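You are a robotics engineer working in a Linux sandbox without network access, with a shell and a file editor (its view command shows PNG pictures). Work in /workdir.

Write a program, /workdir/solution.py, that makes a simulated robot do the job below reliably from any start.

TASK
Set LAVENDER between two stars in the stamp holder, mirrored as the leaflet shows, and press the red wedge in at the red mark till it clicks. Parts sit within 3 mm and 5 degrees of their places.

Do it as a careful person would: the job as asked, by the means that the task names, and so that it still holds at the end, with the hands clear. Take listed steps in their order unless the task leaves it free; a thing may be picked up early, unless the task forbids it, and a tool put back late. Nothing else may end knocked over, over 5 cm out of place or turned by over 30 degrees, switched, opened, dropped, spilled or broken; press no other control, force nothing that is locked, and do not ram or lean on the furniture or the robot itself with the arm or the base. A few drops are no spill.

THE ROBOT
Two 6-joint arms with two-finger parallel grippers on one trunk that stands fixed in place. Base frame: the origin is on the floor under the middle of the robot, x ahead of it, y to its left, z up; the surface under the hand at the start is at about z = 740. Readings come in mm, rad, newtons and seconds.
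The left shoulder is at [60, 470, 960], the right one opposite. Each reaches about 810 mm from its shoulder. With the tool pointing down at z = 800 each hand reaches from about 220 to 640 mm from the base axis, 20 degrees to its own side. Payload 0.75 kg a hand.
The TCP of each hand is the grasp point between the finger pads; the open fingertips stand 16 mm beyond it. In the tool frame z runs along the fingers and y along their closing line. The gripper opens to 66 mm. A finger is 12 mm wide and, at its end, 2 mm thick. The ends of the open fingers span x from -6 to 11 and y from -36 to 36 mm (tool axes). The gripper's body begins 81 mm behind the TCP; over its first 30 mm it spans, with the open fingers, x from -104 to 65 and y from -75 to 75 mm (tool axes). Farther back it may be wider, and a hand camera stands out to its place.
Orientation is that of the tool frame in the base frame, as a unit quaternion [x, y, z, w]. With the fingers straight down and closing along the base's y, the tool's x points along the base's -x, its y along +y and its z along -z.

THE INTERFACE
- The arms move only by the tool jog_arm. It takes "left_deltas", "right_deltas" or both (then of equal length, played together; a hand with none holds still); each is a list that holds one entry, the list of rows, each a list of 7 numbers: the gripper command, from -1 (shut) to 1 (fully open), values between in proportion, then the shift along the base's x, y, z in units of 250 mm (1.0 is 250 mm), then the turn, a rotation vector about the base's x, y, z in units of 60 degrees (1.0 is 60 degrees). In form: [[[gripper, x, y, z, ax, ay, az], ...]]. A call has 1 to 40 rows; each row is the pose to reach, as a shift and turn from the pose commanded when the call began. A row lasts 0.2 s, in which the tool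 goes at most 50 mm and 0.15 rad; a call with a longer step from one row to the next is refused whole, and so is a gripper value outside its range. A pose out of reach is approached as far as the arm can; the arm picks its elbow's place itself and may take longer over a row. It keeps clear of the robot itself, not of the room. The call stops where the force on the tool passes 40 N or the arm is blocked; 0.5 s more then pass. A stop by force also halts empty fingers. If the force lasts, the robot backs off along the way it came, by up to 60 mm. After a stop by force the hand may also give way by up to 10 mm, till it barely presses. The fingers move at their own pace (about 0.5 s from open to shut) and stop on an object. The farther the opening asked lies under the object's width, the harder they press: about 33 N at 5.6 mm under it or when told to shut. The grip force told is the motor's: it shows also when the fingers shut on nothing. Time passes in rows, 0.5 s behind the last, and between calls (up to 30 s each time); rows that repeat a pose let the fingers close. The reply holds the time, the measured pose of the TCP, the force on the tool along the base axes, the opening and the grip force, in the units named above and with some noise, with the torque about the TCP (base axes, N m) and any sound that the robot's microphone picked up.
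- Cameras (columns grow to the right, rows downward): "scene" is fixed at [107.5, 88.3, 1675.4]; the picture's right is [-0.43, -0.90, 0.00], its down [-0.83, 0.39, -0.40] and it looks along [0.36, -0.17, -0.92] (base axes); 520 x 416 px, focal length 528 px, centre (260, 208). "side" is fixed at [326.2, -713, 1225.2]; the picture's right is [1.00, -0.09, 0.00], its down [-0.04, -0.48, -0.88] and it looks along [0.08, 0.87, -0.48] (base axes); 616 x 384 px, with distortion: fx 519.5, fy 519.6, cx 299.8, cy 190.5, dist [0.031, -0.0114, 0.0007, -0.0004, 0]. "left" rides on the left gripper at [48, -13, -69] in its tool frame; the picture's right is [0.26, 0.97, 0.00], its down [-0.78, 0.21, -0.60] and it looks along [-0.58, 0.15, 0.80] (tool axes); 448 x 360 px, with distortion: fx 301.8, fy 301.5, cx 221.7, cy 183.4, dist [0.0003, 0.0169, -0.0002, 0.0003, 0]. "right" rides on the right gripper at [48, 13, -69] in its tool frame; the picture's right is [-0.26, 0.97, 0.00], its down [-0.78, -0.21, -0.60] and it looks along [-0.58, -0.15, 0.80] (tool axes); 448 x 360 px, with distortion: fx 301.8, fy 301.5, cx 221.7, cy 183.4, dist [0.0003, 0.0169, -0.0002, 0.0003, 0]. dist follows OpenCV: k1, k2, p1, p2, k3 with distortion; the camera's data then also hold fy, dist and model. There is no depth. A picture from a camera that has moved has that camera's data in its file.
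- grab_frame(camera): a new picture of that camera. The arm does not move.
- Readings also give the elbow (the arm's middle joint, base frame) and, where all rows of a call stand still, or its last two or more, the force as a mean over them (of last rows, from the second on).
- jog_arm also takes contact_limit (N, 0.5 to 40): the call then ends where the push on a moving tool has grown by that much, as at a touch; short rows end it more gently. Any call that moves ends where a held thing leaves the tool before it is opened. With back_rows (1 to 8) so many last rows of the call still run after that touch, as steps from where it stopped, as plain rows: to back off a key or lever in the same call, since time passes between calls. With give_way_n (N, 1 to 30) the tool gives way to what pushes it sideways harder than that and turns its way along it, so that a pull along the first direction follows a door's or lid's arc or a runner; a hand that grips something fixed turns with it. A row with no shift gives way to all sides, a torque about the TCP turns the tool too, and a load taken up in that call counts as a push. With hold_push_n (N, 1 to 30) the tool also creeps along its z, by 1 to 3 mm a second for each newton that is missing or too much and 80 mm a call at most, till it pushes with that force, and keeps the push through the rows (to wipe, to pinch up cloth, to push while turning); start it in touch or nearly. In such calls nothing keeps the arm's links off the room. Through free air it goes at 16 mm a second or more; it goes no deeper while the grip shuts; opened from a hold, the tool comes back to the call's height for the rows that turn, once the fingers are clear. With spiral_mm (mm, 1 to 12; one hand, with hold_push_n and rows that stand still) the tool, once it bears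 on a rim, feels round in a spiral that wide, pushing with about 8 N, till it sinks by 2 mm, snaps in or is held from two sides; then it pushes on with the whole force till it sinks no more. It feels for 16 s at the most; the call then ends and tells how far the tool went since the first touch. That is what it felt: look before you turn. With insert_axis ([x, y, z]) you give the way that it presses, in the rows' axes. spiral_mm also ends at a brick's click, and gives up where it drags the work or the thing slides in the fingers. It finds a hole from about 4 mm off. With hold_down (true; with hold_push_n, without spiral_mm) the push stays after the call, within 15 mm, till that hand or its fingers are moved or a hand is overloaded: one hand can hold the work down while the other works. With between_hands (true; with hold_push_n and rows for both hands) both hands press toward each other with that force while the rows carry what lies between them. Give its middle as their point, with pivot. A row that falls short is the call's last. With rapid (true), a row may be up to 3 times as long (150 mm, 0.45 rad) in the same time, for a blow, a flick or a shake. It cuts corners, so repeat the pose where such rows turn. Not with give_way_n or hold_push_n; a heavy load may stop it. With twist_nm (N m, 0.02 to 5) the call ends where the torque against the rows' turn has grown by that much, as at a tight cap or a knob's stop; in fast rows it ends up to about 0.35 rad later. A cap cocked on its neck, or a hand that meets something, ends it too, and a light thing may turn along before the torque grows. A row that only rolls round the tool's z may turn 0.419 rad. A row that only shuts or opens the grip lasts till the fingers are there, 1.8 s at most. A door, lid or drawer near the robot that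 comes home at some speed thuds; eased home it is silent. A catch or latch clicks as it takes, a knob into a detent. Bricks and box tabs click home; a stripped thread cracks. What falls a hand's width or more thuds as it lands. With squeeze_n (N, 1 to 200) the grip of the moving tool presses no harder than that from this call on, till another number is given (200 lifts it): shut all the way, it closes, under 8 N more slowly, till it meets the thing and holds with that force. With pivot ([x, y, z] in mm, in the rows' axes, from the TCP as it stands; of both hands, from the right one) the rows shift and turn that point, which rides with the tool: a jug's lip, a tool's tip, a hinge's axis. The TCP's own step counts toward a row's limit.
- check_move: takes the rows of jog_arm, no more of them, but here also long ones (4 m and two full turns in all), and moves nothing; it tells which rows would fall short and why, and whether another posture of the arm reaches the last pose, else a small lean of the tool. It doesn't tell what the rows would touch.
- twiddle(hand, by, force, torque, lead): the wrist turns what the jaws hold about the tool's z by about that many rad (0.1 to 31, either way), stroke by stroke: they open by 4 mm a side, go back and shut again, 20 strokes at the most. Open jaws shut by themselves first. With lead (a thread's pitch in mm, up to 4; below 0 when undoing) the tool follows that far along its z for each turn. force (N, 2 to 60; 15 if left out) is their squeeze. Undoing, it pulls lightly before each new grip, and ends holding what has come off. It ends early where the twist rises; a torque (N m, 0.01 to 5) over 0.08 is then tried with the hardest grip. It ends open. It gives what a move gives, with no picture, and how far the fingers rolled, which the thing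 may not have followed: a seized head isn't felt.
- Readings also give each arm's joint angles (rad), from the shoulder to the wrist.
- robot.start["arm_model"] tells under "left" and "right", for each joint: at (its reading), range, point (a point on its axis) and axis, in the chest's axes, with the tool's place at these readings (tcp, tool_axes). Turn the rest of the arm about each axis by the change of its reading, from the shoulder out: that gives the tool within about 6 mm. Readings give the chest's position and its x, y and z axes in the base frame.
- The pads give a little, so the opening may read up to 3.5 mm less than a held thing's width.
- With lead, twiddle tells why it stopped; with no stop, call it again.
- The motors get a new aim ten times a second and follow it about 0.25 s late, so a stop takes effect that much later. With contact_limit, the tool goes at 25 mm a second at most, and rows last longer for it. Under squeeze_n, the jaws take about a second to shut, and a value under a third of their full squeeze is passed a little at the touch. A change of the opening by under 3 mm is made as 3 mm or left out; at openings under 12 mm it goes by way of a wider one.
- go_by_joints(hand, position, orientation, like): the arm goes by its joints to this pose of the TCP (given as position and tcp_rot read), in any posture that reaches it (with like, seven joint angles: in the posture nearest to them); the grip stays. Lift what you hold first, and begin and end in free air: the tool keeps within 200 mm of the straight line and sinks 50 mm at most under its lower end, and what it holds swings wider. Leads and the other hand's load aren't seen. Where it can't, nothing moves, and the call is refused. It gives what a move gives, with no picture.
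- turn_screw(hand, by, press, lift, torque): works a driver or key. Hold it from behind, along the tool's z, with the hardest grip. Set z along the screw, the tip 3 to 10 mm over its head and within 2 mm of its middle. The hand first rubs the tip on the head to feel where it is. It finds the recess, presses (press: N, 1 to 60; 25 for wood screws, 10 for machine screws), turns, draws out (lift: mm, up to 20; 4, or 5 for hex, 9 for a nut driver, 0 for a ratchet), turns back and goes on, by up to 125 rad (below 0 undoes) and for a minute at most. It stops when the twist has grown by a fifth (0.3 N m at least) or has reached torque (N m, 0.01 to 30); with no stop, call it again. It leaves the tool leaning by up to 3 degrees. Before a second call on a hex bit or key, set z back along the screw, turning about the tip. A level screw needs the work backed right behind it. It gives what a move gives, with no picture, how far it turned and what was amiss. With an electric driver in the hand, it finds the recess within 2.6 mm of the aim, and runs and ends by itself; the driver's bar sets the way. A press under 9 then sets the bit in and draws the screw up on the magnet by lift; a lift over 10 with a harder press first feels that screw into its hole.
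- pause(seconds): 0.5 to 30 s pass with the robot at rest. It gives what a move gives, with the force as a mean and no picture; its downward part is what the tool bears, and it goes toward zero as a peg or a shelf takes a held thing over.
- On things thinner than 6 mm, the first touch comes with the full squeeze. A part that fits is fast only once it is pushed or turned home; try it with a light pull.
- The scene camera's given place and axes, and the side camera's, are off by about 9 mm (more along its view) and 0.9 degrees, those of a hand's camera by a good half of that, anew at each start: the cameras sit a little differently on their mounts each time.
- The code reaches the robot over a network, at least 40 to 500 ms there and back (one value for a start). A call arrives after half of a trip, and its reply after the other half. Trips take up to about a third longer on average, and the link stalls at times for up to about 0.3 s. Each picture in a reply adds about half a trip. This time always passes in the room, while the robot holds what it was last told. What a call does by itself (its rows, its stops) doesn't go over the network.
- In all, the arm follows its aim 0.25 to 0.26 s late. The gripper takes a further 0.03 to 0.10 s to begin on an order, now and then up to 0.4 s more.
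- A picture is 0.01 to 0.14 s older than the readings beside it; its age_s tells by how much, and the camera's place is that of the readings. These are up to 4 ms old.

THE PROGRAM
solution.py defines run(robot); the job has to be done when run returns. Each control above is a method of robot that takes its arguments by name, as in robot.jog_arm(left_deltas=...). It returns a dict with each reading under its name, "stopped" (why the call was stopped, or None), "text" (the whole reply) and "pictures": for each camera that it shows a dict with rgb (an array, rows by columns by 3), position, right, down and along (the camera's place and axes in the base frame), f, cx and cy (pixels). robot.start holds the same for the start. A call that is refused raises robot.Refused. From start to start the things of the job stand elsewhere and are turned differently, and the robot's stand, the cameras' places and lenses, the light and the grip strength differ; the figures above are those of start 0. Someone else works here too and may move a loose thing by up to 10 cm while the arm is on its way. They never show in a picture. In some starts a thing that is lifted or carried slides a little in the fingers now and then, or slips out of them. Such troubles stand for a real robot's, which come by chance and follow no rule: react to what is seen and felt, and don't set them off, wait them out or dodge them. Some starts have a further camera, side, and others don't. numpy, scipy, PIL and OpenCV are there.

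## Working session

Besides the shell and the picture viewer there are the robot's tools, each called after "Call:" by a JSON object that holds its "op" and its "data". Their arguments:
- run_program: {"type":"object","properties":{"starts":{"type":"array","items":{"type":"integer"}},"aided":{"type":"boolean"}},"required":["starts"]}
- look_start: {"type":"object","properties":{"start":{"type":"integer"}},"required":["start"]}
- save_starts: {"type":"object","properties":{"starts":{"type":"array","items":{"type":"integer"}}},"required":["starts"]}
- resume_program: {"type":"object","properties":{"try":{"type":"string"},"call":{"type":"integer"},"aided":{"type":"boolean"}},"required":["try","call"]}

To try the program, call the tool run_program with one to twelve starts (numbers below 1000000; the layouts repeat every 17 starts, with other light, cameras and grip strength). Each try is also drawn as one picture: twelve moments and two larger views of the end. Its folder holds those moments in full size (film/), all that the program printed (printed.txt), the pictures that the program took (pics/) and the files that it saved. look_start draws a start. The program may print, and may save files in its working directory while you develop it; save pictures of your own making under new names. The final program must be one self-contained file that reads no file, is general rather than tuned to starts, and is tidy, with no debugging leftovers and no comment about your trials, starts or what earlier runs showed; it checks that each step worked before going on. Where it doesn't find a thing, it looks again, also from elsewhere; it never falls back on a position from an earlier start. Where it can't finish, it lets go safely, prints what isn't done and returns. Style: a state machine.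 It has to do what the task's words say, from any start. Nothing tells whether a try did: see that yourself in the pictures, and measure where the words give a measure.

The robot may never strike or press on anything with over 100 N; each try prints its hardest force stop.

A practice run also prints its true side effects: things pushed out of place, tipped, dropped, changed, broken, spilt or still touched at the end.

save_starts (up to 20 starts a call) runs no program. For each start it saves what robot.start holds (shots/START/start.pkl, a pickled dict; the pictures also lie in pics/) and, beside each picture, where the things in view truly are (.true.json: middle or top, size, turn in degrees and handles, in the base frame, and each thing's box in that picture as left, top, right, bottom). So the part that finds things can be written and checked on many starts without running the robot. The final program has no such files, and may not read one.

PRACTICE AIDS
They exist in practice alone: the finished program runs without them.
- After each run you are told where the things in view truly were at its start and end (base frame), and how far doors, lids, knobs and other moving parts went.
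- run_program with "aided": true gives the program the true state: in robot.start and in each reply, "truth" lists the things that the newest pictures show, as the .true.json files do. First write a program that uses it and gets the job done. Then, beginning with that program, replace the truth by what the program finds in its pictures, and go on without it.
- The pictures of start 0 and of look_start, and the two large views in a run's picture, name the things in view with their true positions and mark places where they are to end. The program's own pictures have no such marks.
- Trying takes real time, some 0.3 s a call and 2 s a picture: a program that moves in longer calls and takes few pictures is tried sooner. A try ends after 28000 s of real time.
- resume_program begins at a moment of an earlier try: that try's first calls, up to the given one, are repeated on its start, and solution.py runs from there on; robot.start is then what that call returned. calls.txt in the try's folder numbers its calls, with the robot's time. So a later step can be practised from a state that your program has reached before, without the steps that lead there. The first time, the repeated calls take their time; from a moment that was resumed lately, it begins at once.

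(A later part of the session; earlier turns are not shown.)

```bash
cd /workdir && cat src/p4_world.py
```

```text
# ---------------------------------------------------------------- the map

ARM_STATES = len(ERROR_SPREAD)
PIXEL_AXES = np.eye(2)
# Where to look for a held thing: shifted along the tool's x and z and turned between the pads.
SLIDES = [frame(rot_y(turn), PAD_MIDDLE + (x, 0, z)) @ frame(position=-PAD_MIDDLE)
          for x, z, turn in grid((-6, 0, 6), (-5, 0, 5), (-14 * DEG, 0, 14 * DEG))]
LEAFLET_CORNERS = np.vstack([grid((-8, 200), (-LEAFLET_HALF_WIDTH - 15, LEAFLET_HALF_WIDTH + 15), (0,)),
                             grid((100,), (-LEAFLET_HALF_WIDTH - 15, LEAFLET_HALF_WIDTH + 15), (LEAFLET_HEIGHT,))])


def middle_equations(view, body, blob):
    """Like Edges.equations, for the middle of a blob."""
    point = np.tile(body.position, (2, 1))
    gradients = view.gradients(point, PIXEL_AXES)
    weights = np.full(2, (1 + 1.5 * view.scale(body.position)) ** -2)
    return (view.project(body.position) - blob.middle, weights, np.c_[gradients, np.zeros((2, 3))],
            -np.c_[gradients, np.cross(point - view.eye, gradients)])


def overlap(view, body, blob):
    """Intersection over union of a body's outline and a blob."""
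    hull = cv2.convexHull(view.project(body.corners()).astype(np.float32))
    seen = blob.hull.astype(np.float32)
    common = cv2.intersectConvexConvex(hull, seen)[0]
    return common / (cv2.contourArea(hull) + cv2.contourArea(seen) - common)


def find_pose(view, body, blob, others):
    """Finds on which side a small thing rests and how it is turned."""
    trials = []
    for favour, rest in ((0.04, RESTS[0]), (0, RESTS[1]), (0, RESTS[3])):
        place = view.on_plane(blob.middle, body.resting(rest, (0, 0))[2, 3])[0]
        guesses = []
        for yaw in range(0, 180, 10):
            body.pose = body.resting(rot_z(yaw * DEG) @ rest, place)
            guesses.append((overlap(view, body, blob), body.pose))
        body.pose = max(guesses, key=lambda guess: guess[0])[1]
        support = fit_body(view, body, others, (3, 3, 0.5, 0.01, 0.01, 0.2), 2.5 * view.scale(place) + 1)
        trials.append((0.5 * support + overlap(view, body, blob) + favour, support, body.pose, rest))
    _, support, pose, rest = max(trials, key=lambda trial: trial[0])
    turn = pose[:3, :3] @ rest.T
    body.pose = body.resting(rot_z(math.atan2(turn[1, 0], turn[0, 0])) @ rest, pose[:3, 3])
    body.posed = support > 0.5


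def read_block(view, body, others):
    """Finds out on which end of a block its letter is and, if that is the top, reads it."""
    towards = apply(inv(body.pose), view.eye)
    end = math.copysign(1, towards[2])
    facing = (abs(towards[2]) - BLOCK_HALF[2]) / norm(towards)
    face = apply(body.pose, grid(np.linspace(-6, 6, 13), np.linspace(-9, 9, 19), (end * BLOCK_HALF[2],)))
    sharpness = min(view.scale(body.position) * facing, 2.0)
    if (facing < 0.3 or sharpness < 0.55 or not view.shows(face).all()
            or any(other.hides(view.eye, face).any() for other in others if other is not body)):
        return
    dark, bright = np.percentile(sample(view.rgb[..., 0], view.project(face)[None]), (8, 85))
    if sharpness > body.letter_end_seen:
        body.letter_end_seen = sharpness
        if (dark < 0.68 * bright) != (end > 0):
            body.pose = body.resting(body.pose[:3, :3] @ RESTS[5], body.position)
    if not body.upright or sharpness < 0.75:
        return
    (best, (letter, turned)), (second, _) = sorted((score, key) for key, (score, _)
                                                   in match_letters(view, body.pose).items())[:-3:-1]
    certainty = (best - second) * sharpness * (best > 0.68)
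    if certainty > max(0.04, 0.6 * body.certainty):
        body.letter, body.certainty = letter, certainty
        body.pose = body.pose @ frame(rot_z(math.pi * turned))


def letter_fit(view, body, slack):
    """How well a block's own letter matches its top, and how far it lies off the middle."""
    return match_letters(view, body.pose, slack, [(body.letter, False)])[body.letter, False]


def slide_between(seat, other):
    """How far a thing has slid in the fingers; 1 is the least that is surely not an error of measurement."""
    step = step_between(seat, other)
    return math.hypot(norm(step[:3]) / 3.5, norm(step[3:]) / (7 * DEG))


def read_wedge(view, body, others):
    """Gathers evidence for which end of the wedge is the thin one."""
    if body.certainty > 0.8 or view.scale(body.position) < 1.0 or view.shows(body.corners()).sum() < 7:
        return
    poses, fits = (body.pose, body.pose @ frame(rot_x(math.pi))), []
    for body.pose in poses:
        fit_body(view, body, others, (1.5, 1.5, 1.0, 0.02, 0.02, 0.06), 5)
        fits.append(Edges(view, body, others, 4).agreement())
    evidence = body.certainty + (fits[0] - fits[1]) * (max(fits) > 0.6)
    body.pose, body.certainty = poses[int(evidence < 0)], abs(evidence)


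def find_leaflet(view):
    """The leaflet's foot as a frame, x into the leaflet: the nearest long edge between table and white paper."""
    paper = cv2.morphologyEx((view.labels == WHITE).astype(np.uint8), cv2.MORPH_OPEN, square(3))
    table = cv2.morphologyEx((view.labels == TABLE).astype(np.uint8), cv2.MORPH_OPEN, square(5))
    rim = cv2.dilate(paper, square(3)) & cv2.dilate(table, square(9)) & (1 - paper)
    points = view.on_plane(np.argwhere(rim)[:, ::-1], TABLE_Z)[:, :2]
    points = points[(points[:, 0] > WORK_AREA[0][0]) & (norm(points, axis=1) < 1300)]
    lines = []
    for yaw in np.arange(-45, 45.1, 1) * DEG:
        depth, side = (points @ rot_z(yaw)[:2, :2]).T
        for foot in np.arange(350, 900, 3):
            bins = np.unique(np.round(side[abs(depth - foot) < 3] / 10)) * 10
            if len(bins) > 25:
                within = abs(bins - bins[:, None] - LEAFLET_HALF_WIDTH) <= LEAFLET_HALF_WIDTH
                lines.append((within.sum(1).max(), foot, yaw, bins[within[within.sum(1).argmax()]]))
    lines = [line for line in lines if line[0] > 25]
    if not lines:
        return None
    poses = [(count, frame(rot_z(yaw), rot_z(yaw) @ (foot, (bins[0] + bins[-1]) / 2, TABLE_Z)))
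             for count, foot, yaw, bins in lines]
    return max(poses, key=lambda entry: entry[0] - entry[1][0, 3] / 8)[1]


def find_holder(view):
    """The holder's pose from a picture that shows all of it, x towards the red mark."""
    for blob in [blob for mask in (view.labels == BROWN, view.labels != TABLE)
                 for blob in sorted(view.patches(mask), key=lambda blob: -blob.count)]:
        outline = view.on_plane(blob.hull, TABLE_Z + 1.4 * HOLDER_HALF[2])[:, :2]
        middle, sides, angle = cv2.minAreaRect(outline.astype(np.float32))
        if not (175 < max(sides) < 250 and 30 < min(sides) < 85 and blob.on_table() > 0.35):
            continue
        poses = [frame(rot_z((angle + 90 * (sides[1] > sides[0]) + turn) * DEG), (*middle, TABLE_Z + HOLDER_HALF[2]))
                 for turn in (0, 180)]
        mark = grid((MARK_X - 14, MARK_X + 14), (-14, 14), (HOLDER_HALF[2],))
        reds = [view.share(view.silhouette(apply(pose, mark)) > 0, RED) for pose in poses]
        if max(reds) > 2 * min(reds) + 0.03:
            return poses[np.argmax(reds)]
    return None


class World:
    """The things and the arms' errors, with their joint covariance."""

    def __init__(self, robot):
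        self.scene_camera = Camera(robot, "scene")
        self.errors = np.zeros((len(HANDS), ARM_STATES))
        self.arms = {hand: Arm(robot, hand, errors) for hand, errors in zip(HANDS, self.errors)}
        self.last_posture = {hand: np.zeros(6) for hand in HANDS}
        self.covariance = np.diag(np.tile(ERROR_SPREAD, len(HANDS)) ** 2)
        self.bodies = []
        self.holder = self.leaflet = None
        self.row = []
        self.held = None

    # -- bookkeeping

    def states(self, thing):
        if isinstance(thing, Arm):
            return HANDS.index(thing.hand) * ARM_STATES + np.arange(ARM_STATES)
        return self.errors.size + 3 * self.bodies.index(thing) + np.arange(3)

    def add(self, body, doubt, turn_doubt=0.3):
        self.bodies.append(body)
        self.covariance = np.pad(self.covariance, (0, 3))
        self.doubt(body, doubt, turn_doubt)

    def doubt(self, body, doubt, turn_doubt):
        self.covariance[self.states(body), self.states(body)] += np.square([doubt, doubt, turn_doubt])

    def remove(self, body):
        states = self.states(body)
        self.covariance = np.delete(np.delete(self.covariance, states, 0), states, 1)
        self.bodies.remove(body)
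        if body is self.holder:
            self.holder = None

    def add_to_row(self, body, seat):
        """A thing that is slid to its seat pushes those before it along."""
        body.seat = seat
        self.row.append(body)
        for before, after in zip(self.row[-2::-1], self.row[::-1]):
            before.seat[0, 3] = min(before.seat[0, 3], after.seat[0, 3] - after.half[0] - before.half[0])

    def loose(self):
        return [body for body in self.bodies if body is not self.holder]

    def everything(self):
        """All bodies, with those in the holder and in a hand brought up to date."""
        carried = [(body, self.holder.pose) for body in self.row if self.holder]
        if self.held:
            carried.append((self.held, self.held.arm.tool()))
        for body, carrier in carried:
            body.pose = carrier @ body.seat
        return self.bodies + [body for body, _ in carried]

    def shift(self, step):
        self.errors += step[:self.errors.size].reshape(self.errors.shape)
        for body, (x, y, yaw) in zip(self.bodies, step[self.errors.size:].reshape(-1, 3)):
            body.pose = nudged(body.pose, (x, y, 0, 0, 0, yaw))

    # -- the scene camera

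    def scan(self):
        """Compares the map with a picture of the scene camera, and adds and drops things to suit it."""
        view = self.scene_camera.view()
        leaflet = find_leaflet(view)
        if leaflet is not None:
            self.leaflet = leaflet
        blobs = view.islands()
        self.align_scene(view, blobs)
        self.track_holder(view)
        for body in self.loose():
            if view.shows(body.corners()).all() and view.share(view.silhouette(body.corners()) > 0, TABLE) > 0.65:
                self.remove(body)
        self.discover(view, blobs, 4)
        self.discover_touching(view)
        return view

    def align_scene(self, view, blobs):
        """Corrects the scene camera's pose by the things that the hand cameras have placed."""
        start, x, spread = view.pose, np.zeros(6), np.r_[[9.0] * 3, [DEG] * 3]
        for limit in (20, 12, 8):
            rows = [middle_equations(view, body, blob) for body in self.loose() for blob in blobs
                    if body.posed and blob.material == body.material and norm(blob.place() - body.position) < limit]
            if rows:
                misses, weights, _, by_camera = map(np.concatenate, zip(*rows))
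                by_x = by_camera * spread
                x -= np.linalg.solve(by_x.T * weights @ by_x + np.eye(6), by_x.T * weights @ misses + x)
                view.pose = nudged(start, spread * x)

    # -- what the map doesn't explain

    def outlines(self, view, bodies, margin=0.0):
        """The part of a picture that these bodies take up."""
        mask = np.zeros_like(view.labels)
        for body in bodies:
            mask |= view.silhouette(apply(body.pose, CORNERS * (body.extent() + margin)))
        return mask

    def red_mark(self, view):
        return view.silhouette(apply(self.holder.pose, grid((MARK_X - 9, MARK_X + 9), (-15, 15), HOLDER_HALF[2:])))

    def explained(self, view):
        """The part of a picture that the fingers, the leaflet and the small things take up."""
        mask = view.covered | self.outlines(view, [body for body in self.everything() if body is not self.holder], 3)
        return mask if self.leaflet is None else mask | view.silhouette(apply(self.leaflet, LEAFLET_CORNERS))

    def holder_has_moved(self, view):
        """Whether a picture shows the table in the holder's place, or the holder elsewhere."""
        free = self.explained(view) == 0
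        bare = free & (view.labels == TABLE) & (self.outlines(view, [self.holder], -3) > 0)
        brown = free & (view.labels == BROWN) & (self.outlines(view, [self.holder], 6) == 0)
        return (bare.sum() > 500 * view.scale(self.holder.position) ** 2
                or any(blob.area() * blob.fill > 1000 and blob.on_table() > 0.25 for blob in view.patches(brown)))

    def track_holder(self, view):
        """Places the holder anew if it has moved; it drops off the map until a picture shows all of it."""
        pose = find_holder(view)
        if self.holder:
            step = np.zeros(6) if pose is None else step_between(self.holder.pose, pose)
            if norm(step[:3]) > 9 or abs(step[5]) > 5 * DEG or (pose is None and self.holder_has_moved(view)):
                self.remove(self.holder)
        if not self.holder and pose is not None:
            self.holder = Body(BROWN, pose[:3, 3])
            self.holder.pose, self.holder.posed = pose, True
            self.add(self.holder, 5, 2.5 * DEG)

    def leftovers(self, view):
        """The wooden and red patches of a picture that nothing on the map explains."""
        free = self.explained(view) == 0
        letter_stroke = square(int(4 * view.focal[0] / (view.eye[2] - TABLE_Z)) | 1)
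        wood = cv2.morphologyEx(np.uint8((view.labels == WOOD) & (view.light > 0.85)), cv2.MORPH_CLOSE, letter_stroke)
        red = view.labels == RED
        if self.holder:
            free &= self.red_mark(view) == 0
            red &= (view.light > 0.75) | (self.outlines(view, [self.holder], 2) == 0)
        # Glare on the holder passes for pale wood.
        return [blob for mask in (wood > 0, red) for blob in view.patches(mask & free) if blob.area() < 5000
                and (blob.material == RED or blob.material and view.surely_wood[blob.mask > 0].mean() > 0.05)]

    def on_holder(self, blob):
        point = blob.view.on_plane(blob.middle, RIM_Z + 10)[0]
        return bool(self.holder) and (abs(apply(inv(self.holder.pose), point)) < self.holder.half + 3)[:2].all()

    def discover_touching(self, view):
        """Adds the things on the table that don't stand free in this picture."""
        self.discover(view, [blob for blob in self.leftovers(view)
                             if blob.on_table() > 0.3 and not self.on_holder(blob)], 6)

    def discover(self, view, blobs, doubt):
        """Adds a thing for each blob that no known thing explains. Tells whether there was one."""
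        known = self.outlines(view, self.everything())
        fresh = [blob for blob in blobs if (blob.mask & known).sum() < 0.3 * blob.count
                 and (self.leaflet is None or self.leaflet_distances(blob.place()[None])[0] > 5)]
        for blob in fresh:
            self.add(Body(blob.material, blob.place()), doubt)
        return bool(fresh)

    # -- the hand cameras

    def look(self, arm):
        """Takes a picture with a hand's camera and brings the map up to date with it."""
        view = arm.picture()
        self.loosen(arm)
        if self.held and self.held.arm is arm:
            self.measure_held(view)
        blobs = view.islands()
        for last in (False, False, True):
            total, covariance, edges = self.adjust(arm, view, blobs)
            upset = self.drop_doubtful(view, edges)
            if last or not upset:
                self.apply_doubts(upset, covariance)
                break
            self.shift(-total)
            self.apply_doubts(upset, self.covariance)
            view.pose = arm.tool() @ arm.mount
        if self.leaflet is None:
            self.leaflet = find_leaflet(view)
        if self.discover(view, blobs, 4):
            _, self.covariance, edges = self.adjust(arm, view, blobs)
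        view.supports = {found.body: found.support() for found in edges if found.expected >= 8}  # dbg
        for body in self.loose():
            if body.posed:
                (read_block if body.material == WOOD else read_wedge)(view, body, self.everything())
        return view

    def loosen(self, arm):
        """The local part of an arm's errors fades as the arm leaves the posture of its last picture."""
        kept = 0.97 * math.exp(-norm((arm.joints - self.last_posture[arm.hand]) / 0.6) ** 2)
        self.last_posture[arm.hand] = arm.joints
        states = self.states(arm)[LOCAL_ERRORS]
        arm.errors[LOCAL_ERRORS] *= kept
        self.covariance[states] *= kept
        self.covariance[:, states] *= kept
        self.covariance[states, states] += (1 - kept ** 2) * ERROR_SPREAD[LOCAL_ERRORS] ** 2

    def place_camera(self, arm, view):
        """Sets the view's pose from the arm's errors; returns how it moves with them."""
        def camera(errors):
            return true_tool(arm.hand, arm.joints, errors) @ arm.mount
        view.pose = camera(arm.errors)
        return slopes(camera, arm.errors)

    def by_state(self, arm, by_errors, body, equations):
        _, _, by_body, by_camera = equations
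        slope = np.zeros((len(by_body), len(self.covariance)))
        slope[:, self.states(arm)] = by_camera @ by_errors
        slope[:, self.states(body)] = by_body[:, [0, 1, 5]]
        return slope

    def pair_up(self, arm, view, blobs):
        """The set of pairs of thing and blob that agrees best with the map, grown from every likely first pair."""
        by_errors = self.place_camera(arm, view)
        bodies = [body for body in self.loose() if view.local(body.position)[2] > 40
                  and (abs(view.project(body.position) - view.centre) < view.size).all()]
        if not bodies or not blobs:
            return []
        rows = [middle_equations(view, body, blobs[0]) for body in bodies]
        slope = np.vstack([self.by_state(arm, by_errors, body, row) for body, row in zip(bodies, rows)])
        prior = slope @ self.covariance @ slope.T + np.diag(1 / np.concatenate([row[1] for row in rows]))
        middles = np.array([blob.middle for blob in blobs])
        alike = np.array([[body.material == blob.material for blob in blobs] for body in bodies])
        index = np.arange(2 * len(bodies)).reshape(-1, 2)

        def distances(expected, spread):
            misses = middles - expected[index][:, None]
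            return np.einsum("ija,iab,ijb->ij", misses, inv(spread[index[:, :, None], index[:, None]]), misses)

        start = view.project(np.array([body.position for body in bodies])).ravel()
        best = (0, [])
        for seed in np.argwhere(alike & (distances(start, prior) < 12)):
            expected, spread, free, pairs, score = start, prior, alike.copy(), [], 0
            i, j = seed
            while True:
                costs = np.where(free, distances(expected, spread), np.inf)
                if pairs:
                    i, j = np.unravel_index(costs.argmin(), costs.shape)
                if costs[i, j] > 12:
                    break
                gain = spread[:, index[i]] @ inv(spread[np.ix_(index[i], index[i])])
                expected = expected + gain @ (middles[j] - expected[index[i]])
                spread = spread - gain @ spread[index[i]] + 1e-6 * np.eye(len(spread))
                free[i], free[:, j] = False, False
                pairs.append((bodies[i], blobs[j]))
                score += 14 - costs[i, j]
            best = max(best, (score, pairs), key=lambda entry: entry[0])
        return best[1]

    def adjust(self, arm, view, blobs):
        """Fits the state to a picture: first to the blobs' middles, then to ever closer edges."""
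        pairs = self.pair_up(arm, view, blobs)
        prior, total = inv(self.covariance), np.zeros(len(self.covariance))

        def improve(edges):
            by_errors = self.place_camera(arm, view)
            information, pull = prior.copy(), prior @ total
            for body, rows in ([(body, middle_equations(view, body, blob)) for body, blob in pairs]
                               + [(found.body, found.equations()) for found in edges]):
                slope = self.by_state(arm, by_errors, body, rows)
                information += slope.T * rows[1] @ slope
                pull += slope.T * rows[1] @ rows[0]
            step = -np.linalg.solve(information, pull)
            self.shift(step)
            total[:] += step
            return inv(information), self.place_camera(arm, view)

        improve([])
        covariance, by_errors = improve([])
        for body, blob in pairs:
            if not body.posed and view.scale(body.position) > 0.95:
                before = body.position.copy()
                find_pose(view, body, blob, [other for other in self.everything() if other.posed])
                total[self.states(body)[:2]] += (body.position - before)[:2]
        reaches = {}
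        for body in self.bodies:
            near = view.local(body.corners())[:, 2]
            if body.posed and 50 < near.max() and near.min() < 420:
                edges = Edges(view, body, self.everything(), 2)
                if len(edges.points) > (30 if body is self.holder else 5):
                    slope = self.by_state(arm, by_errors, body, edges.equations())
                    doubt = np.sqrt(np.percentile((slope @ covariance * slope).sum(1), 80))
                    reaches[body] = min(2 + 3 * doubt, 22 if body is self.holder else 6 * view.scale(body.position))
        edges = []
        for turn in range(len(narrowing(max([2, *reaches.values()])))):
            others = self.everything()
            edges = [Edges(view, body, others, max(2.0, reach * 0.6 ** turn)) for body, reach in reaches.items()]
            improve(edges)
            covariance, _ = improve(edges)
        return total, (covariance + covariance.T) / 2, edges

    def drop_doubtful(self, view, edges):
        """The things that the picture doesn't show where the map has them, each with whether it is gone outright."""
        upset = {found.body: False for found in edges if found.expected >= 14 and found.support() < 0.4}
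        for body in self.loose():
            if view.shows(body.corners(), 8).sum() >= 6 and view.scale(body.position) > 0.7:
                inner = apply(body.pose, CORNERS * (body.half * 0.7 if body.posed else 12))
                if view.share(view.silhouette(inner) > view.covered, TABLE) > (0.6 if body.posed else 0.9):
                    upset[body] = True
        return upset

    def apply_doubts(self, upset, covariance):
        self.covariance = covariance
        for body, gone in upset.items():
            if gone:
                self.remove(body)
            elif body is self.holder:
                self.doubt(body, 5, 3 * DEG)
            else:
                self.doubt(body, 5, 0.3)
                body.forget()

    def measure_held(self, view):
        """Finds how the held thing sits between the fingers."""
        body, tool = self.held, self.held.arm.tool()
        others = self.everything()
        if not body.posed:
            view.covered |= self.outlines(view, [body], 3)
            return
        fingers = view.covered
        if body.material == RED and self.holder:
            view.covered = fingers | self.red_mark(view)
        axes = tool[:3, :3] @ rot_y(body.grasp_pitch)

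        def trial(seat, spread, reach, toll):
            body.pose = tool @ seat
            support = fit_body(view, body, others, spread, reach, axes)
            detail = letter_fit(view, body, 0.5)[0] if body.letter else Edges(view, body, others, 2).agreement()
            seat = inv(tool) @ body.pose
            return support + detail - toll * (3 + slide_between(body.seat, seat)), support, seat

        # Too little shows of a wedge that was taken upright to tell its height better than the grasp does.
        end_on = body.material == RED and abs(body.seat[:3, 2] @ rot_y(body.grasp_pitch)[:, 2]) > 0.9
        height_doubt, reach, enough = (0.1, 10, 1.35) if end_on else (1.5, 7, 1.6)
        best = trial(body.seat, (1.5, 0.4, height_doubt, 0.015, 0.04, 0.015), reach, 0.0)
        first = best  # dbg
        for _ in range(3):
            if best[0] > enough:
                break
            slid = max((trial(slide @ best[2], (3, 0.4, 3, 0.015, 0.1, 0.015), 12, 0.05) for slide in SLIDES),
                       key=lambda result: result[0])
            if slid[0] < best[0] + 0.02:
                break
            best = slid
        dbg('   held', 'first', np.round(first[:2], 2), 'best', np.round([*best[:2], slide_between(body.seat, best[2])], 2))
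        view.covered = fingers
        if best[1] > 0.5:
            body.seat = best[2]

    def is_seated(self, view, body):
        """Whether a thing of the row is in its place; None if that is hidden. A letter tells just where it sits."""
        others = [other for other in self.everything() if other is not body]
        top = apply(body.pose, grid((-5, 0, 5), (-8, 0, 8), body.extent()[2:]))
        if not view.shows(top).all() or any(other.hides(view.eye, top).any() for other in others):
            return None
        if body.material == RED:
            return self.measure_wedge(view)
        score, (x, y) = letter_fit(view, body, 7)
        dbg('   row', body.letter, round(score, 2), 'at', round(body.seat[0, 3] + x, 1), y)
        room_for_wedge = SLOT_HALF_LENGTH - (body.seat[0, 3] + x + BLOCK_HALF[0]) > WEDGE_TIP + 1.5
        if score < 0.72 or abs(y) > 2.5 or not room_for_wedge:
            return False
        body.seat = shifted(body.seat, (x, 0, 0))
        return True

    def measure_wedge(self, view):
        """Finds how the wedge stands in the slot, where it has some play. Tells as is_seated whether it is there."""
        wedge, others, view = self.row[-1], self.everything(), copy.copy(view)
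        view.covered = view.covered | self.red_mark(view)
        support = fit_body(view, wedge, others, (2, 0.3, 0.5, 0.01, 0.05, 0.01), 14, self.holder.pose[:3, :3])
        agreement = Edges(view, wedge, others, 2).agreement()
        head = view.silhouette(apply(wedge.pose, grid((-4.5, 4.5), (-9, 9), wedge.half[2] - np.array([0, 6]))))
        around = self.outlines(view, [wedge], (25, 20, 0)) > (self.outlines(view, [wedge], 1.5) | view.covered)
        red_around = (around & (view.labels == RED) & (view.light > 0.75)).sum() / view.scale(wedge.position) ** 2
        dbg('   wedge', np.round([support, agreement, view.share(head > 0, RED), red_around], 2), apply(inv(self.holder.pose) @ wedge.pose, (0, 0, 17)))
        if view.share(head > 0, RED) < 0.75 or red_around > 30:
            return False
        if support > 0.5 and agreement > 0.6:
            wedge.seat = inv(self.holder.pose) @ wedge.pose
        return True if agreement > 0.6 else None

    # -- room to move

    def leaflet_distances(self, points):
        depth, side, height = apply(inv(self.leaflet), points).T
        before = height * math.sin(LEAFLET_LEAN) - depth * math.cos(LEAFLET_LEAN)
        return np.max([before, abs(side) - LEAFLET_HALF_WIDTH, height - LEAFLET_HEIGHT], 0)

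    def room(self, points, obstacles):
        """The least distance of these points from the furniture, the leaflet and these bodies."""
        least = min(points[:, 2].min() - TABLE_Z, WALL_X - points[:, 0].max(),
                    np.max([points[:, 0] - STAND_EDGE_X, points[:, 2] - STAND_Z], 0).min())
        if self.leaflet is not None:
            least = min(least, self.leaflet_distances(points).min() - 6)
        low = points[points[:, 2] < TABLE_Z + 100]
        for body in obstacles if len(low) else ():
            if norm(low[:, :2] - body.position[:2], axis=1).min() < norm(body.half) + 50:
                least = min(least, body.distances(low).min())
        return min(least, 45.0)

    def clearance(self, tool, opening, handled=None):
        """The room round the gripper; the fingers may touch the handled thing and pass along the row."""
        others = [body for body in self.everything() if body is not self.held and body is not handled]
        beside = [body for body in others if handled is None or body not in self.row]
        return min(self.room(apply(tool, finger_points(opening)), beside),
                   self.room(apply(tool, GRIPPER_BODY), others) - 7)
```

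```bash
cd /workdir && cat src/p5_plan.py
```

```text
# ---------------------------------------------------------------- planning

POINTING_DOWN = np.diag([-1.0, 1.0, -1.0])
GRASP_DEPTH = 8.0
PITCHES = (0, 12, -12, 22, -22, 30, -30, 36, -36, 45, -45, 52, -52)
SPARE_OPENING = 14.0
GRAB_OPENING = 50.0
HOVER = 38.0


class Grasp:
    """A hand and its tool's pose in the frame of the thing that it holds."""

    def __init__(self, arm, body, rest, quarter, pitch):
        half = abs(rest) @ body.half
        turn = rot_z(quarter * 90 * DEG) @ POINTING_DOWN @ rot_y(pitch * DEG)
        tip = np.array([0, 0, max(half[2] - GRASP_DEPTH, 0)])
        self.arm, self.pitch = arm, pitch
        self.tool = frame(rest.T) @ frame(turn, tip - turn @ PAD_MIDDLE)
        self.width = 2 * half[1 - quarter % 2]
        self.over_row = math.asin(self.tool[0, 2]) / DEG
        if body.material == WOOD and self.slot_cost() < math.inf:
            self.tool = shifted(self.tool, (max(self.over_row / 5, 2), 0, 0))

    def slot_cost(self):
        """How ill the grasp suits the slot.

        Fingers that lean over the row have to hold a block near its far side, and a low camera sees little.
        """
        if abs(self.tool[1, 1]) < 0.9 or self.tool[2, 2] > 0 or not -53 < self.over_row < 37:
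            return math.inf
        return (max(self.over_row - 12, 0) / 10) ** 2 + 2 * (self.pitch < 0)


def grasps_of(world, body, rests):
    return [Grasp(arm, body, rest, quarter, pitch)
            for arm in world.arms.values() for rest in rests for quarter in range(4) for pitch in PITCHES]


def hover_over(tool):
    """Where the tool waits and looks before it goes down to this pose."""
    way = np.array([0, 0, 1]) - tool[:3, 2]
    return shifted(tool, HOVER * way / way[2])


def effort(world, body, arm, tool, opening, spare=5.0):
    """How awkward it is to have the tool at this pose, with room for the hover; infinite where it can't be."""
    if tool[2, 2] > -0.52 - 0.01 * spare or abs(tool[2, 1]) > 0.1:
        return math.inf
    q = arm.reaches(tool, spare)
    if q is None or arm.reaches(hover_over(tool), spare) is None:
        return math.inf
    room = world.clearance(tool, opening, body) + 0.5 * (5 - spare)
    if room < 0.8:
        return math.inf
    stretch = norm(wrist_offset(arm.hand, tool))
    return ((math.acos(min(-tool[2, 2], 1)) / (30 * DEG)) ** 2 + max(0, stretch - 560) / 20 + 2 / room
            + max(0, abs(q[5]) - 2.6) + max(0, 0.6 - q[4]) * 3)


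def free_spots(world, body, count=5):
    """Places on the table with room round them, spread over what the arms reach."""
    places = grid(np.arange(310, 560, 20), np.arange(-420, 421, 20), (TABLE_Z + 13,))
    others = [other for other in world.bodies if other is not body]
    room = np.min([other.distances(places) for other in others] + [np.full(len(places), 70)], 0)
    spots = []
    for wish in ((350, 0), (360, 90), (360, -90), (390, 260), (390, -260))[:count]:
        scores = room - 0.25 * norm(places[:, :2] - wish, axis=1) - 1000 * (room < 30)
        for spot in spots:
            scores -= 1000 * (norm(places - spot, axis=1) < 45)
        spots.append(places[scores.argmax()])
    return spots


def table_poses(world, body, rests):
    return [body.resting(rot_z(yaw * DEG) @ rest, spot)
            for spot in free_spots(world, body) for rest in rests for yaw in range(0, 360, 30)]


def place_along_slot(index):
    """Where the middle of the row's next thing belongs when there are so many before it."""
    start = -SLOT_HALF_LENGTH + 2 * BLOCK_HALF[0] * index
    return start + BLOCK_HALF[0] if index < len(ROW) else (start + SLOT_HALF_LENGTH) / 2


def seat_in_slot(body, x):
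    return frame(position=(x, 0, HOLDER_HALF[2] - SLOT_DEPTH + body.half[2]))


def slot_goals(holder_pose, body, index):
    """A thing's place in the row and, at a cost, places from which the blocks after it can push it there."""
    return [(holder_pose @ seat_in_slot(body, place_along_slot(index) + 4 + short), short / 4)
            for short in (0, 12, 24, 36) if short <= 12 * max(0, len(ROW) - 3 - index)]


def slot_in_reach(world, holder_pose, spare):
    """Whether the arms could set the rest of the row with the holder in this pose."""
    block = Body(WOOD, (0, 0))
    grasps = [grasp for grasp in grasps_of(world, block, RESTS[:1]) if grasp.slot_cost() < math.inf]
    return all(any(grasp.arm.reaches(goal @ grasp.tool, spare) is not None
                   and world.room(apply(goal @ grasp.tool, GRIPPER_BODY), []) > 10
                   for goal, _ in slot_goals(holder_pose, block, index) for grasp in grasps)
               for index in range(len(world.row), len(ROW) + 1))


def plan_pull(world):
    """The hand, its tool's pose in the holder's frame and the least shift that brings the slot in reach; or None."""
    holder = world.holder
    outline = apply(holder.pose, grid(np.linspace(-1, 1, 22), (-1, 1), (0,)) * holder.half)
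    grips = [(arm, frame(turn, (x, 0, HOLDER_HALF[2] - 15) - turn @ PAD_MIDDLE), abs(x) / 40 + (pitch < 0))
             for arm in world.arms.values() for x in range(-90, 91, 30) for pitch in PITCHES for yaw in (0, math.pi)
             for turn in [rot_z(yaw) @ POINTING_DOWN @ rot_y(pitch * DEG)]]
    for shift in sorted(grid(range(-100, 1, 10), range(-100, 101, 20), (0,)), key=norm)[1:]:
        way = np.linspace(0 * shift, shift, 13)
        if (world.room(np.vstack([outline + step for step in way[2:]]), world.loose()) < 4
                or not slot_in_reach(world, shifted(holder.pose, shift), 14)):
            continue
        options = [(toll + max(effort(world, holder, arm, shifted(holder.pose @ grip, step), FULL_OPENING)
                               for step in way[::3]), arm, grip) for arm, grip, toll in grips]
        cost, arm, grip = min(options, key=lambda option: option[0])
        if cost < math.inf:
            return arm, grip, shift
    return None


class Move:
    """Take a thing with this grasp, as if it stood at one pose, and leave it in another."""

    def __init__(self, cost, body, grasp, source, target):
        self.cost, self.body, self.grasp, self.target = cost, body, grasp, target
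        self.taken_at = inv(body.pose) @ source @ grasp.tool


def like_turns(body):
    """The turns that leave a thing looking the same."""
    twofold = body.material == RED or body.letter in SAME_WHEN_TURNED
    return [frame(rot_z(math.pi * half_turns)) for half_turns in range(1 + twofold)]


def plan_move(world, body, places_in_slot, spare):
    """The next move of a thing towards a place in the slot, given as (pose, cost), else to stand it up; or None.

    It searches backwards from the goals through resting poses on the table.
    """
    goals = places_in_slot or [(pose, 0.0) for pose in table_poses(world, body, RESTS[:1])]
    grasps = grasps_of(world, body, RESTS[:1] if body.upright else RESTS)
    sources = [(nudged(body.pose @ turn, (0, 0, 0, 0, 0, slack * DEG)), (slack / 7) ** 2)
               for turn in like_turns(body) for slack in (0, 10, -10, 20, -20)]
    stages = [(pose, 5.0) for pose in table_poses(world, body, RESTS[:1] if body.upright else RESTS[:5])]
    poses, tolls = zip(*sources, *stages, *goals)
    keys = list(range(len(poses)))
    here, between, ends = ({key: tolls[key] for key in part} for part in (
        keys[:len(sources)], keys[len(sources):-len(goals)], keys[-len(goals):]))

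    @functools.cache
    def cost(key, grasp):
        return effort(world, body, grasp.arm, poses[key] @ grasp.tool, grasp.width + SPARE_OPENING, spare)

    def cheapest(grasp, places):
        return min(((cost(key, grasp) + toll, key) for key, toll in places.items()), default=(math.inf, None))

    handicaps = {grasp: grasp.slot_cost() if places_in_slot else 0.0 for grasp in grasps}
    best = None
    for _ in range(5):
        onward = {grasp: (leaving + handicap, target) for grasp, handicap in handicaps.items() if handicap < math.inf
                  for leaving, target in [cheapest(grasp, ends)] if leaving < math.inf}
        moves = [Move(taking + leaving, body, grasp, poses[source], poses[target])
                 for grasp, (leaving, target) in onward.items()
                 for taking, source in [cheapest(grasp, here)] if taking < math.inf]
        best = min(filter(None, [best, *moves]), key=lambda move: move.cost, default=None)
        if not onward or (best and best.cost < min(leaving for leaving, _ in onward.values()) + 8):
            break
        ends = {key: total for key, toll in between.items()
                for total in [toll + min(cost(key, grasp) + leaving for grasp, (leaving, _) in onward.items())]
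                if total < math.inf}
        handicaps = dict.fromkeys(grasps, 0.0)
    return best


def plan_press(world, body, top):
    """The hand and the tool's pose, counted from the top of a thing, with a fingertip's corner on it; or None."""
    options = []
    for arm, yaw, pitch in itertools.product(world.arms.values(), range(0, 360, 15), PITCHES[1:-2]):
        turn = rot_z(yaw * DEG) @ POINTING_DOWN @ rot_y(pitch * DEG)
        tool = frame(turn, top - turn @ (PAD_MIDDLE - (math.copysign(4, pitch), 0, 0)))
        cost = min(effort(world, body, arm, tool, 0.0, 12), effort(world, body, arm, tool, 0.0, 3) + 10)
        options.append((cost + 0.5 * (pitch < 0), arm, shifted(tool, -top)))
    cost, arm, tool = min(options, key=lambda option: option[0])
    return (arm, tool) if cost < math.inf else None


def plan_hold(world, blob):
    """Where and at which yaws to grab a blob; a long one may be two things, and is taken across its end."""
    outline = blob.view.on_plane(blob.hull, RIM_Z + 10 if world.on_holder(blob) else TABLE_Z + 16)[:, :2]
    middle, sides, angle = cv2.minAreaRect(outline.astype(np.float32))
    yaw = (angle + 90 * (sides[1] > sides[0])) * DEG
    yaws = [math.atan2(*world.holder.pose[1::-1, 0]), yaw] if world.on_holder(blob) else [yaw]
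    along = rot_z(yaws[0])[:2, 0]
    length = np.ptp(outline @ along)
    if length > 30:
        return middle + along * (length / 2 - 7), (yaws[0], yaws[0] + math.pi)
    return middle, [yaw + quarter * 90 * DEG for yaw in yaws for quarter in range(4)]


def plan_grab(world, body, yaws):
    """The hand and the tool's pose to grab a thing of unknown pose as low as can be, at one of these yaws; or None."""
    others, options = world.everything(), []
    for arm, yaw, pitch in itertools.product(world.arms.values(), yaws, PITCHES[:-2]):
        turn = rot_z(yaw) @ POINTING_DOWN @ rot_y(pitch * DEG)
        tool = frame(turn, (*body.position[:2], TABLE_Z + 6) - turn @ PAD_MIDDLE)
        if arm.reaches(raised(tool, 30), 5) is None:
            continue
        swept = np.vstack([finger_points(opening) for opening in (GRAB_OPENING, 40.0, 30.0, 20.0)])
        height = next((z for z in np.arange(0, 50, 1.5) if world.room(apply(raised(tool, z), swept), others) > 1), None)
        if height is not None:
            tool = raised(tool, height)
            options.append((effort(world, body, arm, tool, GRAB_OPENING) + height / 3, arm, tool))
    cost, arm, tool = min(options, key=lambda option: option[0], default=(math.inf, None, None))
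    return (arm, tool) if cost < math.inf else None


def plan_view(world, arm, point, distance, seen_from, axis=None):
    """A tool pose whose camera shows this point, from above or along an axis, and from a new side; or None."""
    bearing = math.atan2(*(point - SHOULDER[arm.hand])[1::-1])
    sight = arm.mount[:3, :3] @ (0, -0.25, 0.97)
    options = []
    for pitch, swing in itertools.product((20, 10, -5, -20, -35, -50), (0, 45, -45, 90, -90, 135, -135)):
        turn = rot_z(bearing + swing * DEG) @ POINTING_DOWN @ rot_y(pitch * DEG)
        side = -turn @ sight
        worth = min(side[2], 0.96) if axis is None else min(abs(side @ axis), 0.7)
        worth -= abs(swing) / 1500 + sum(0.3 * math.exp(20 * (side @ earlier - 1)) for earlier in seen_from)
        options.append((worth, side, frame(turn, point + distance * side - turn @ arm.mount[:3, 3])))
    for _, side, tool in sorted(options, key=lambda option: -option[0]):
        if side[2] > 0.4 and arm.reaches(tool, 8) is not None and world.clearance(tool, FULL_OPENING) > 25:
            seen_from.append(side)
            return tool
    return None


def lifted(arm, q, height, back):
    """The joint angles with the tool so much higher and nearer to the shoulder."""
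    tool = raised(forward(arm.hand, q), height)
    wrist = wrist_offset(arm.hand, tool)
    back += max(0, norm(wrist) - REACH + 5)
    return inverse(arm.hand, shifted(tool, -back * wrist * (1, 1, 0) / norm(wrist[:2])))


def plan_route(world, arm, goal):
    """Joint angles to pass through on the way to a goal, clear of everything known."""
    held = world.held if world.held and world.held.arm is arm else None
    others = [body for body in world.everything() if body is not held]

    def room(q):
        tool = true_tool(arm.hand, q, arm.errors)
        load = world.room(apply(tool @ held.seat, CORNERS * held.half), others) if held else math.inf
        return min(world.clearance(tool, round(arm.width)), load)

    def least_room(path):
        least = math.inf
        for a, b in zip([arm.joints] + path, path):
            steps = math.ceil(abs(b - a) @ (20, 20, 15, 7, 8, 5)) + 1
            least = min(least, *map(room, np.linspace(a, b, steps + 1)[1:]))
        return least

    enough = min(22.0, room(arm.joints) - 1, room(goal) - 1)
    near = abs(goal - arm.joints).max() < 0.25
    routes = []
    for height, back in ((0, 0), (30, 0), (65, 0), (65, 110), (130, 0), (130, 150), (230, 150))[0 if near else 1:]:
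        path = [lifted(arm, q, height, back) for q in (arm.joints, goal) if height] + [goal]
        if back:
            path = [lifted(arm, arm.joints, 40, 0), *path[:2], lifted(arm, goal, 40, 0), goal]
        routes.append((least_room(path), path))
        if routes[-1][0] >= enough:
            break
    return max(routes, key=lambda route: route[0])[1]


def parking(hand, loaded=False):
    """The joint angles of an arm out of the way; with a load it stays low over the table."""
    side = np.sign(SHOULDER[hand][1])
    if loaded:
        return inverse(hand, frame(POINTING_DOWN, (340, 400 * side, TABLE_Z + 85)))
    return np.array([50 * DEG * side, -0.33, 1.95, 0.0, 1.5, 0.0])
```

```bash
cd /workdir && sed -n 1,300p src/p6_job.py
```

```text
# ---------------------------------------------------------------- the job

State = enum.Enum("State", "PREPARE SURVEY CHOOSE SEARCH PULL PICK FISH CARRY SET_DOWN INSERT INSPECT PRESS "
                           "RECOVER FINISH DONE")

MOST_STEPS, MOST_SETBACKS, MOST_SEARCHES, MOST_PRESSES = 400, 15, 6, 6
EMPTY_WIDTH = 5.0
ENTRY_GAP = 8.0
# The way into the slot, for the lower edge of the tilted thing: across the slot, depth, tilt.
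# That edge dips in well clear of its wall and slides up to it, which lines the other edge up.
OVER_SLOT = (7.6, -4.0, 12 * DEG)
TO_THE_WALL = [(7.6, 4.0, 12 * DEG), (14.0, 6.0, 12 * DEG)]
INTO_SLOT = [(14.0, 7.5, 8 * DEG), (12.5, 8.0, 4 * DEG)]
PRESS_FORCES = (8, 15, 21, 27, 33)


def depth_in_slot(body):
    """How deep the held thing goes before the fingers would meet the rim or the block before it."""
    x, _, z = (apply(inv(body.seat), finger_points(0.0)) + (0, 0, body.half[2])).T
    over_row = z[x < -body.half[0] - 1].min(initial=math.inf) - (2 * BLOCK_HALF[2] - SLOT_DEPTH)
    return float(np.clip(min(z.min() - 2, over_row), 8.0, 11.5))


class Job:
    """The state machine: each state is a method that returns the next state or raises a Setback."""

    def __init__(self, robot):
        self.world = World(robot)
        self.robot = self.world.robot = robot  # dbg
        self.arms = self.world.arms
        self.active = self.move = self.target = self.stray = self.first_seat = None
        self.setbacks = self.searches = self.pulls = self.regrasps = self.insertions = self.presses = 0
        self.holder_in_doubt = self.may_fish = False
        self.press_aim, self.trouble = np.zeros(3), ""

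    def run(self):
        state = State.PREPARE
        for step in itertools.count():
            dbg('STATE', state.name, len(self.robot.log))
            try:
                state = getattr(self, state.name.lower())()
            except Exception as setback:
                dbg('SETBACK', setback if isinstance(setback, Setback) else traceback.format_exc())
                self.setbacks, self.trouble = self.setbacks + 1, str(setback)
                state = (State.DONE if state is State.FINISH else
                         State.FINISH if state is State.RECOVER and self.setbacks > MOST_SETBACKS else State.RECOVER)
            if state is State.DONE:
                return
            if step > MOST_STEPS:
                state, self.trouble = State.FINISH, "it takes too many steps"

    # -- moves and looks that the states share

    def is_locked(self):
        return len(self.world.row) > len(ROW) and any(arm.clicked for arm in self.arms.values())

    def is_loaded(self, arm):
        return bool(self.world.held) and self.world.held.arm is arm

    def park(self, arm):
        arm.follow(plan_route(self.world, arm, parking(arm.hand, self.is_loaded(arm))))
        if not arm.command_known:
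            arm.anchor_command()
        if self.active is arm and not self.is_loaded(arm):
            self.active = None

    def travel(self, arm, tool):
        if self.active not in (None, arm):
            self.park(self.active)
        self.active = arm
        arm.follow(plan_route(self.world, arm, arm.joints_for(tool)))

    def release(self, arm):
        if self.is_loaded(arm):
            self.world.held.arm = None
            self.world.held = None
        arm.set_opening(min(arm.width + SPARE_OPENING, FULL_OPENING))
        arm.move(raised(arm.tool(), 15), raised(arm.tool(), HOVER))

    def look(self, arm):
        world = self.world
        view = world.look(arm)
        if self.is_loaded(arm) and arm.width < EMPTY_WIDTH:
            raise Setback("a thing slipped out of the fingers")
        if world.holder and world.holder_has_moved(view):
            raise Setback("the holder isn't where it was")
        return view

    def look_at_holder(self, arm):
        """A picture that confirms the holder's place; a poor fit gets a second picture and a wider search."""
        world = self.world
        for enough in (0.8, 0.5):
            view = self.look(arm)
            if Edges(view, world.holder, world.everything(), 3).support(2.5) >= enough:
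                return view
            dbg('SETBACK (local) poor holder fit')
            world.doubt(world.holder, 3.0, DEG)
        raise Setback("the holder isn't seen clearly")

    def view_from(self, arm, point, distance, seen_from, axis=None):
        tool = plan_view(self.world, arm, point, distance, seen_from, axis)
        if tool is None:
            return None
        calibrate = not arm.mount_known and not self.is_loaded(arm)
        if not self.is_loaded(arm):
            arm.opening = 40.0 if calibrate else FULL_OPENING
        self.travel(arm, tool)
        if calibrate:
            mount = fit_mount(arm.picture(), arm.hand, arm.width)
            if mount is not None:
                arm.mount, arm.mount_known = mount, True
            arm.set_opening(FULL_OPENING)
        return self.look(arm)

    def nearer_arms(self, point):
        return sorted(self.arms.values(), key=lambda arm: norm(point - SHOULDER[arm.hand]) - 60 * (arm is self.active))

    def view_of(self, point, distance, seen_from, axis=None):
        """A picture of a point, each time from another side and by whichever hand can take it; or None."""
        views = (self.view_from(arm, point, distance + more, seen_from, axis)
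                 for more in (0, 75) for arm in self.nearer_arms(point))
        return next(filter(None, views), None)

    def visit_unknown(self, visits):
        """Looks closely, up to so many times in all, at every thing whose pose or letter is in doubt."""
        for _ in range(40):
            unknown = [body for body in self.world.loose() if not body.understood and len(body.seen_from) < visits]
            if not unknown:
                return
            hand = (self.active or self.arms["left"]).tool()[:3, 3]
            body = min(unknown, key=lambda body: norm(body.position - hand)
                       + 1000 * (self.nearer_arms(body.position)[0] is not self.active))
            lying = body.posed and abs(body.pose[2, 2]) < 0.5
            axis = body.pose[:3, 2 if body.material == WOOD else 1] if lying else None
            if not self.view_of(body.position, 175, body.seen_from, axis):
                body.seen_from.append(np.zeros(3))

    def is_wanted(self, body):
        index = len(self.world.row)
        return body.material == RED if index == len(ROW) else body.letter == ROW[index]

    def slot_goals(self, body):
        return slot_goals(self.world.holder.pose, body, len(self.world.row))

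    def lift(self, arm, body, seat):
        body.arm, body.seat = arm, seat
        body.grasp_pitch = math.atan2(*-arm.tool()[2, [0, 2]])
        self.world.held, self.first_seat, self.insertions = body, seat, 0
        arm.move(raised(arm.tool(), 14), hover_over(arm.tool()))
        self.look(arm)

    def needs_regrasp(self):
        return self.regrasps < 3 and slide_between(self.first_seat, self.world.held.seat) > 1.15

    def insert_again(self, arm):
        """A thing that has met something on its way into the slot gets one more try from the same grasp."""
        dbg('SETBACK (local) not in')
        self.world.doubt(self.world.holder, 3.0, DEG)
        if self.insertions > 1:
            arm.shunned.append(arm.joints)
            raise Setback("a thing didn't go into the slot")
        arm.move(raised(arm.tool(), 20))
        return State.CARRY

    def cost_of_placing(self, pose):
        body = self.world.held
        return effort(self.world, body, body.arm, pose @ inv(body.seat), body.arm.width + SPARE_OPENING, 0)

    def place_on_table(self):
        """The best pose on the table for the held thing, upright if that can be."""
        poses = table_poses(self.world, self.world.held, RESTS if self.world.held.posed else RESTS[:1])
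        costs = [self.cost_of_placing(pose) + 5 * (1 - pose[2, 2]) for pose in poses]
        if min(costs) == math.inf:
            raise Setback("there is no place for the thing in the hand")
        return poses[np.argmin(costs)]

    # -- the states

    def prepare(self):
        for arm in self.arms.values():
            arm.opening = 40.0
            arm.follow([parking(arm.hand)])
            arm.anchor_command()
        self.world.scan()
        return State.SURVEY

    def survey(self):
        """Lets each hand that hasn't yet done so look over its side of the table, which also measures its errors."""
        world = self.world
        for arm in self.arms.values():
            near = sorted(world.loose(), key=lambda body: norm(body.position - SHOULDER[arm.hand]))[:7]
            middle = np.mean([body.position for body in near] or [(450, 0, TABLE_Z)], 0)
            seen_from = []
            for distance in (300, 220) if not arm.surveyed else ():
                self.view_from(arm, middle, distance, seen_from)
            if world.holder and not arm.surveyed:
                self.view_from(arm, world.holder.position, 230, seen_from)
            arm.surveyed = True
        return State.CHOOSE

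    def choose(self):
        """Plans the next move: the row's next thing if it can be had, else whatever may bring it to light."""
        world = self.world
        if self.is_locked():
            return State.FINISH
        if world.holder is None:
            return State.SEARCH
        if self.holder_in_doubt:
            return State.INSPECT
        if len(world.row) > len(ROW):
            return State.PRESS
        self.visit_unknown(2)
        show(world)
        if self.pulls < 3 and not slot_in_reach(world, world.holder.pose, 5):
            self.move = plan_pull(world)
            if self.move:
                return State.PULL
        wanted = [body for body in world.loose() if body.posed and self.is_wanted(body)]
        fallen = [body for body in world.loose() if body.material == WOOD and body.understood and not body.upright]
        for bodies, spare in itertools.product((wanted, fallen), (5, 1.5)):
            moves = [plan_move(world, body, self.slot_goals(body) if bodies is wanted else None, spare)
                     for body in bodies]
            if any(moves):
                self.move = min(filter(None, moves), key=lambda move: move.cost)
                dbg('MOVE', self.move.body.letter, self.move.body.position.round(), self.move.grasp.arm.hand, self.move.grasp.pitch, 'cost', round(self.move.cost, 1), 'spare', spare, 'to', self.move.target[:3, 3].round())
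                return State.PICK
        awkward = wanted + fallen + [body for body in world.loose() if not body.posed]
        if awkward and self.may_fish:
            self.stray, self.may_fish = awkward[self.searches % len(awkward) * (not wanted)].position, False
            return State.FISH
        return State.SEARCH

    def search(self):
        """Looks for what is missing, each time more thoroughly."""
        world = self.world
        self.searches += 1
        if self.searches > MOST_SEARCHES:
            self.trouble = "the holder or the next part can't be found or reached"
            return State.FINISH
        if self.active:
            self.park(self.active)
        world.scan()
        if self.searches > 1:
            for arm in self.arms.values():
                arm.shunned.clear()
            for body in world.loose():
                if body.letter not in tuple(ROW):
                    body.certainty = 0.0
                    body.seen_from.clear()
        for y, x in grid(range(-400, 501, 180), (360, 590)) if self.searches in (3, 5) else ():
            view = self.view_of(np.array([x, y, TABLE_Z]), 280, [])
            if view and not world.holder:
                world.track_holder(view)
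            if view:
                world.discover_touching(view)
        self.visit_unknown(4)
        self.may_fish, self.holder_in_doubt = self.searches > 1, True
        return State.CHOOSE

    def pull(self):
        """Slides the holder over the table to where the arms reach all of its slot."""
        world, holder = self.world, self.world.holder
        arm, grip, shift = self.move
        self.pulls += 1
        dbg('   pull', arm.hand, grip[:3, 3].round(), grip[:3, 2].round(2), shift)
        arm.opening = FULL_OPENING
        self.travel(arm, hover_over(holder.pose @ grip))
        self.look_at_holder(arm)
        arm.approach(raised(holder.pose @ grip, 24), 3)
        arm.approach(holder.pose @ grip)
        arm.set_opening(0.0)
        if abs(arm.width - 2 * HOLDER_HALF[1]) > 4:
            raise Setback("the fingers didn't get hold of the holder")
        start = arm.tool()
        arm.move(shifted(start, shift), pace=0.1)
        holder.pose = shifted(holder.pose, step_between(start, arm.tool())[:3] * (1, 1, 0))
        world.doubt(holder, 3.0, 2 * DEG)
        self.release(arm)
        return State.INSPECT

    def pick(self):
        world, body, grasp = self.world, self.move.body, self.move.grasp
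        arm, planned, letter = grasp.arm, body.pose, body.letter

        def tool():
            return body.pose @ self.move.taken_at

        def is_as_planned():
            self.look(arm)
            step = step_between(planned, body.pose)
            return (body in world.bodies and body.posed and body.letter == letter
                    and norm(step[:3]) < 12 and norm(step[3:]) < 12 * DEG)

        arm.opening = grasp.width + SPARE_OPENING
        self.travel(arm, hover_over(tool()))
        if not is_as_planned() or effort(world, body, arm, tool(), arm.opening, 0) == math.inf:
            return State.CHOOSE
        arm.approach(raised(tool(), 12), 4)
        if not is_as_planned():
            arm.move(raised(arm.tool(), HOVER - 12))
```

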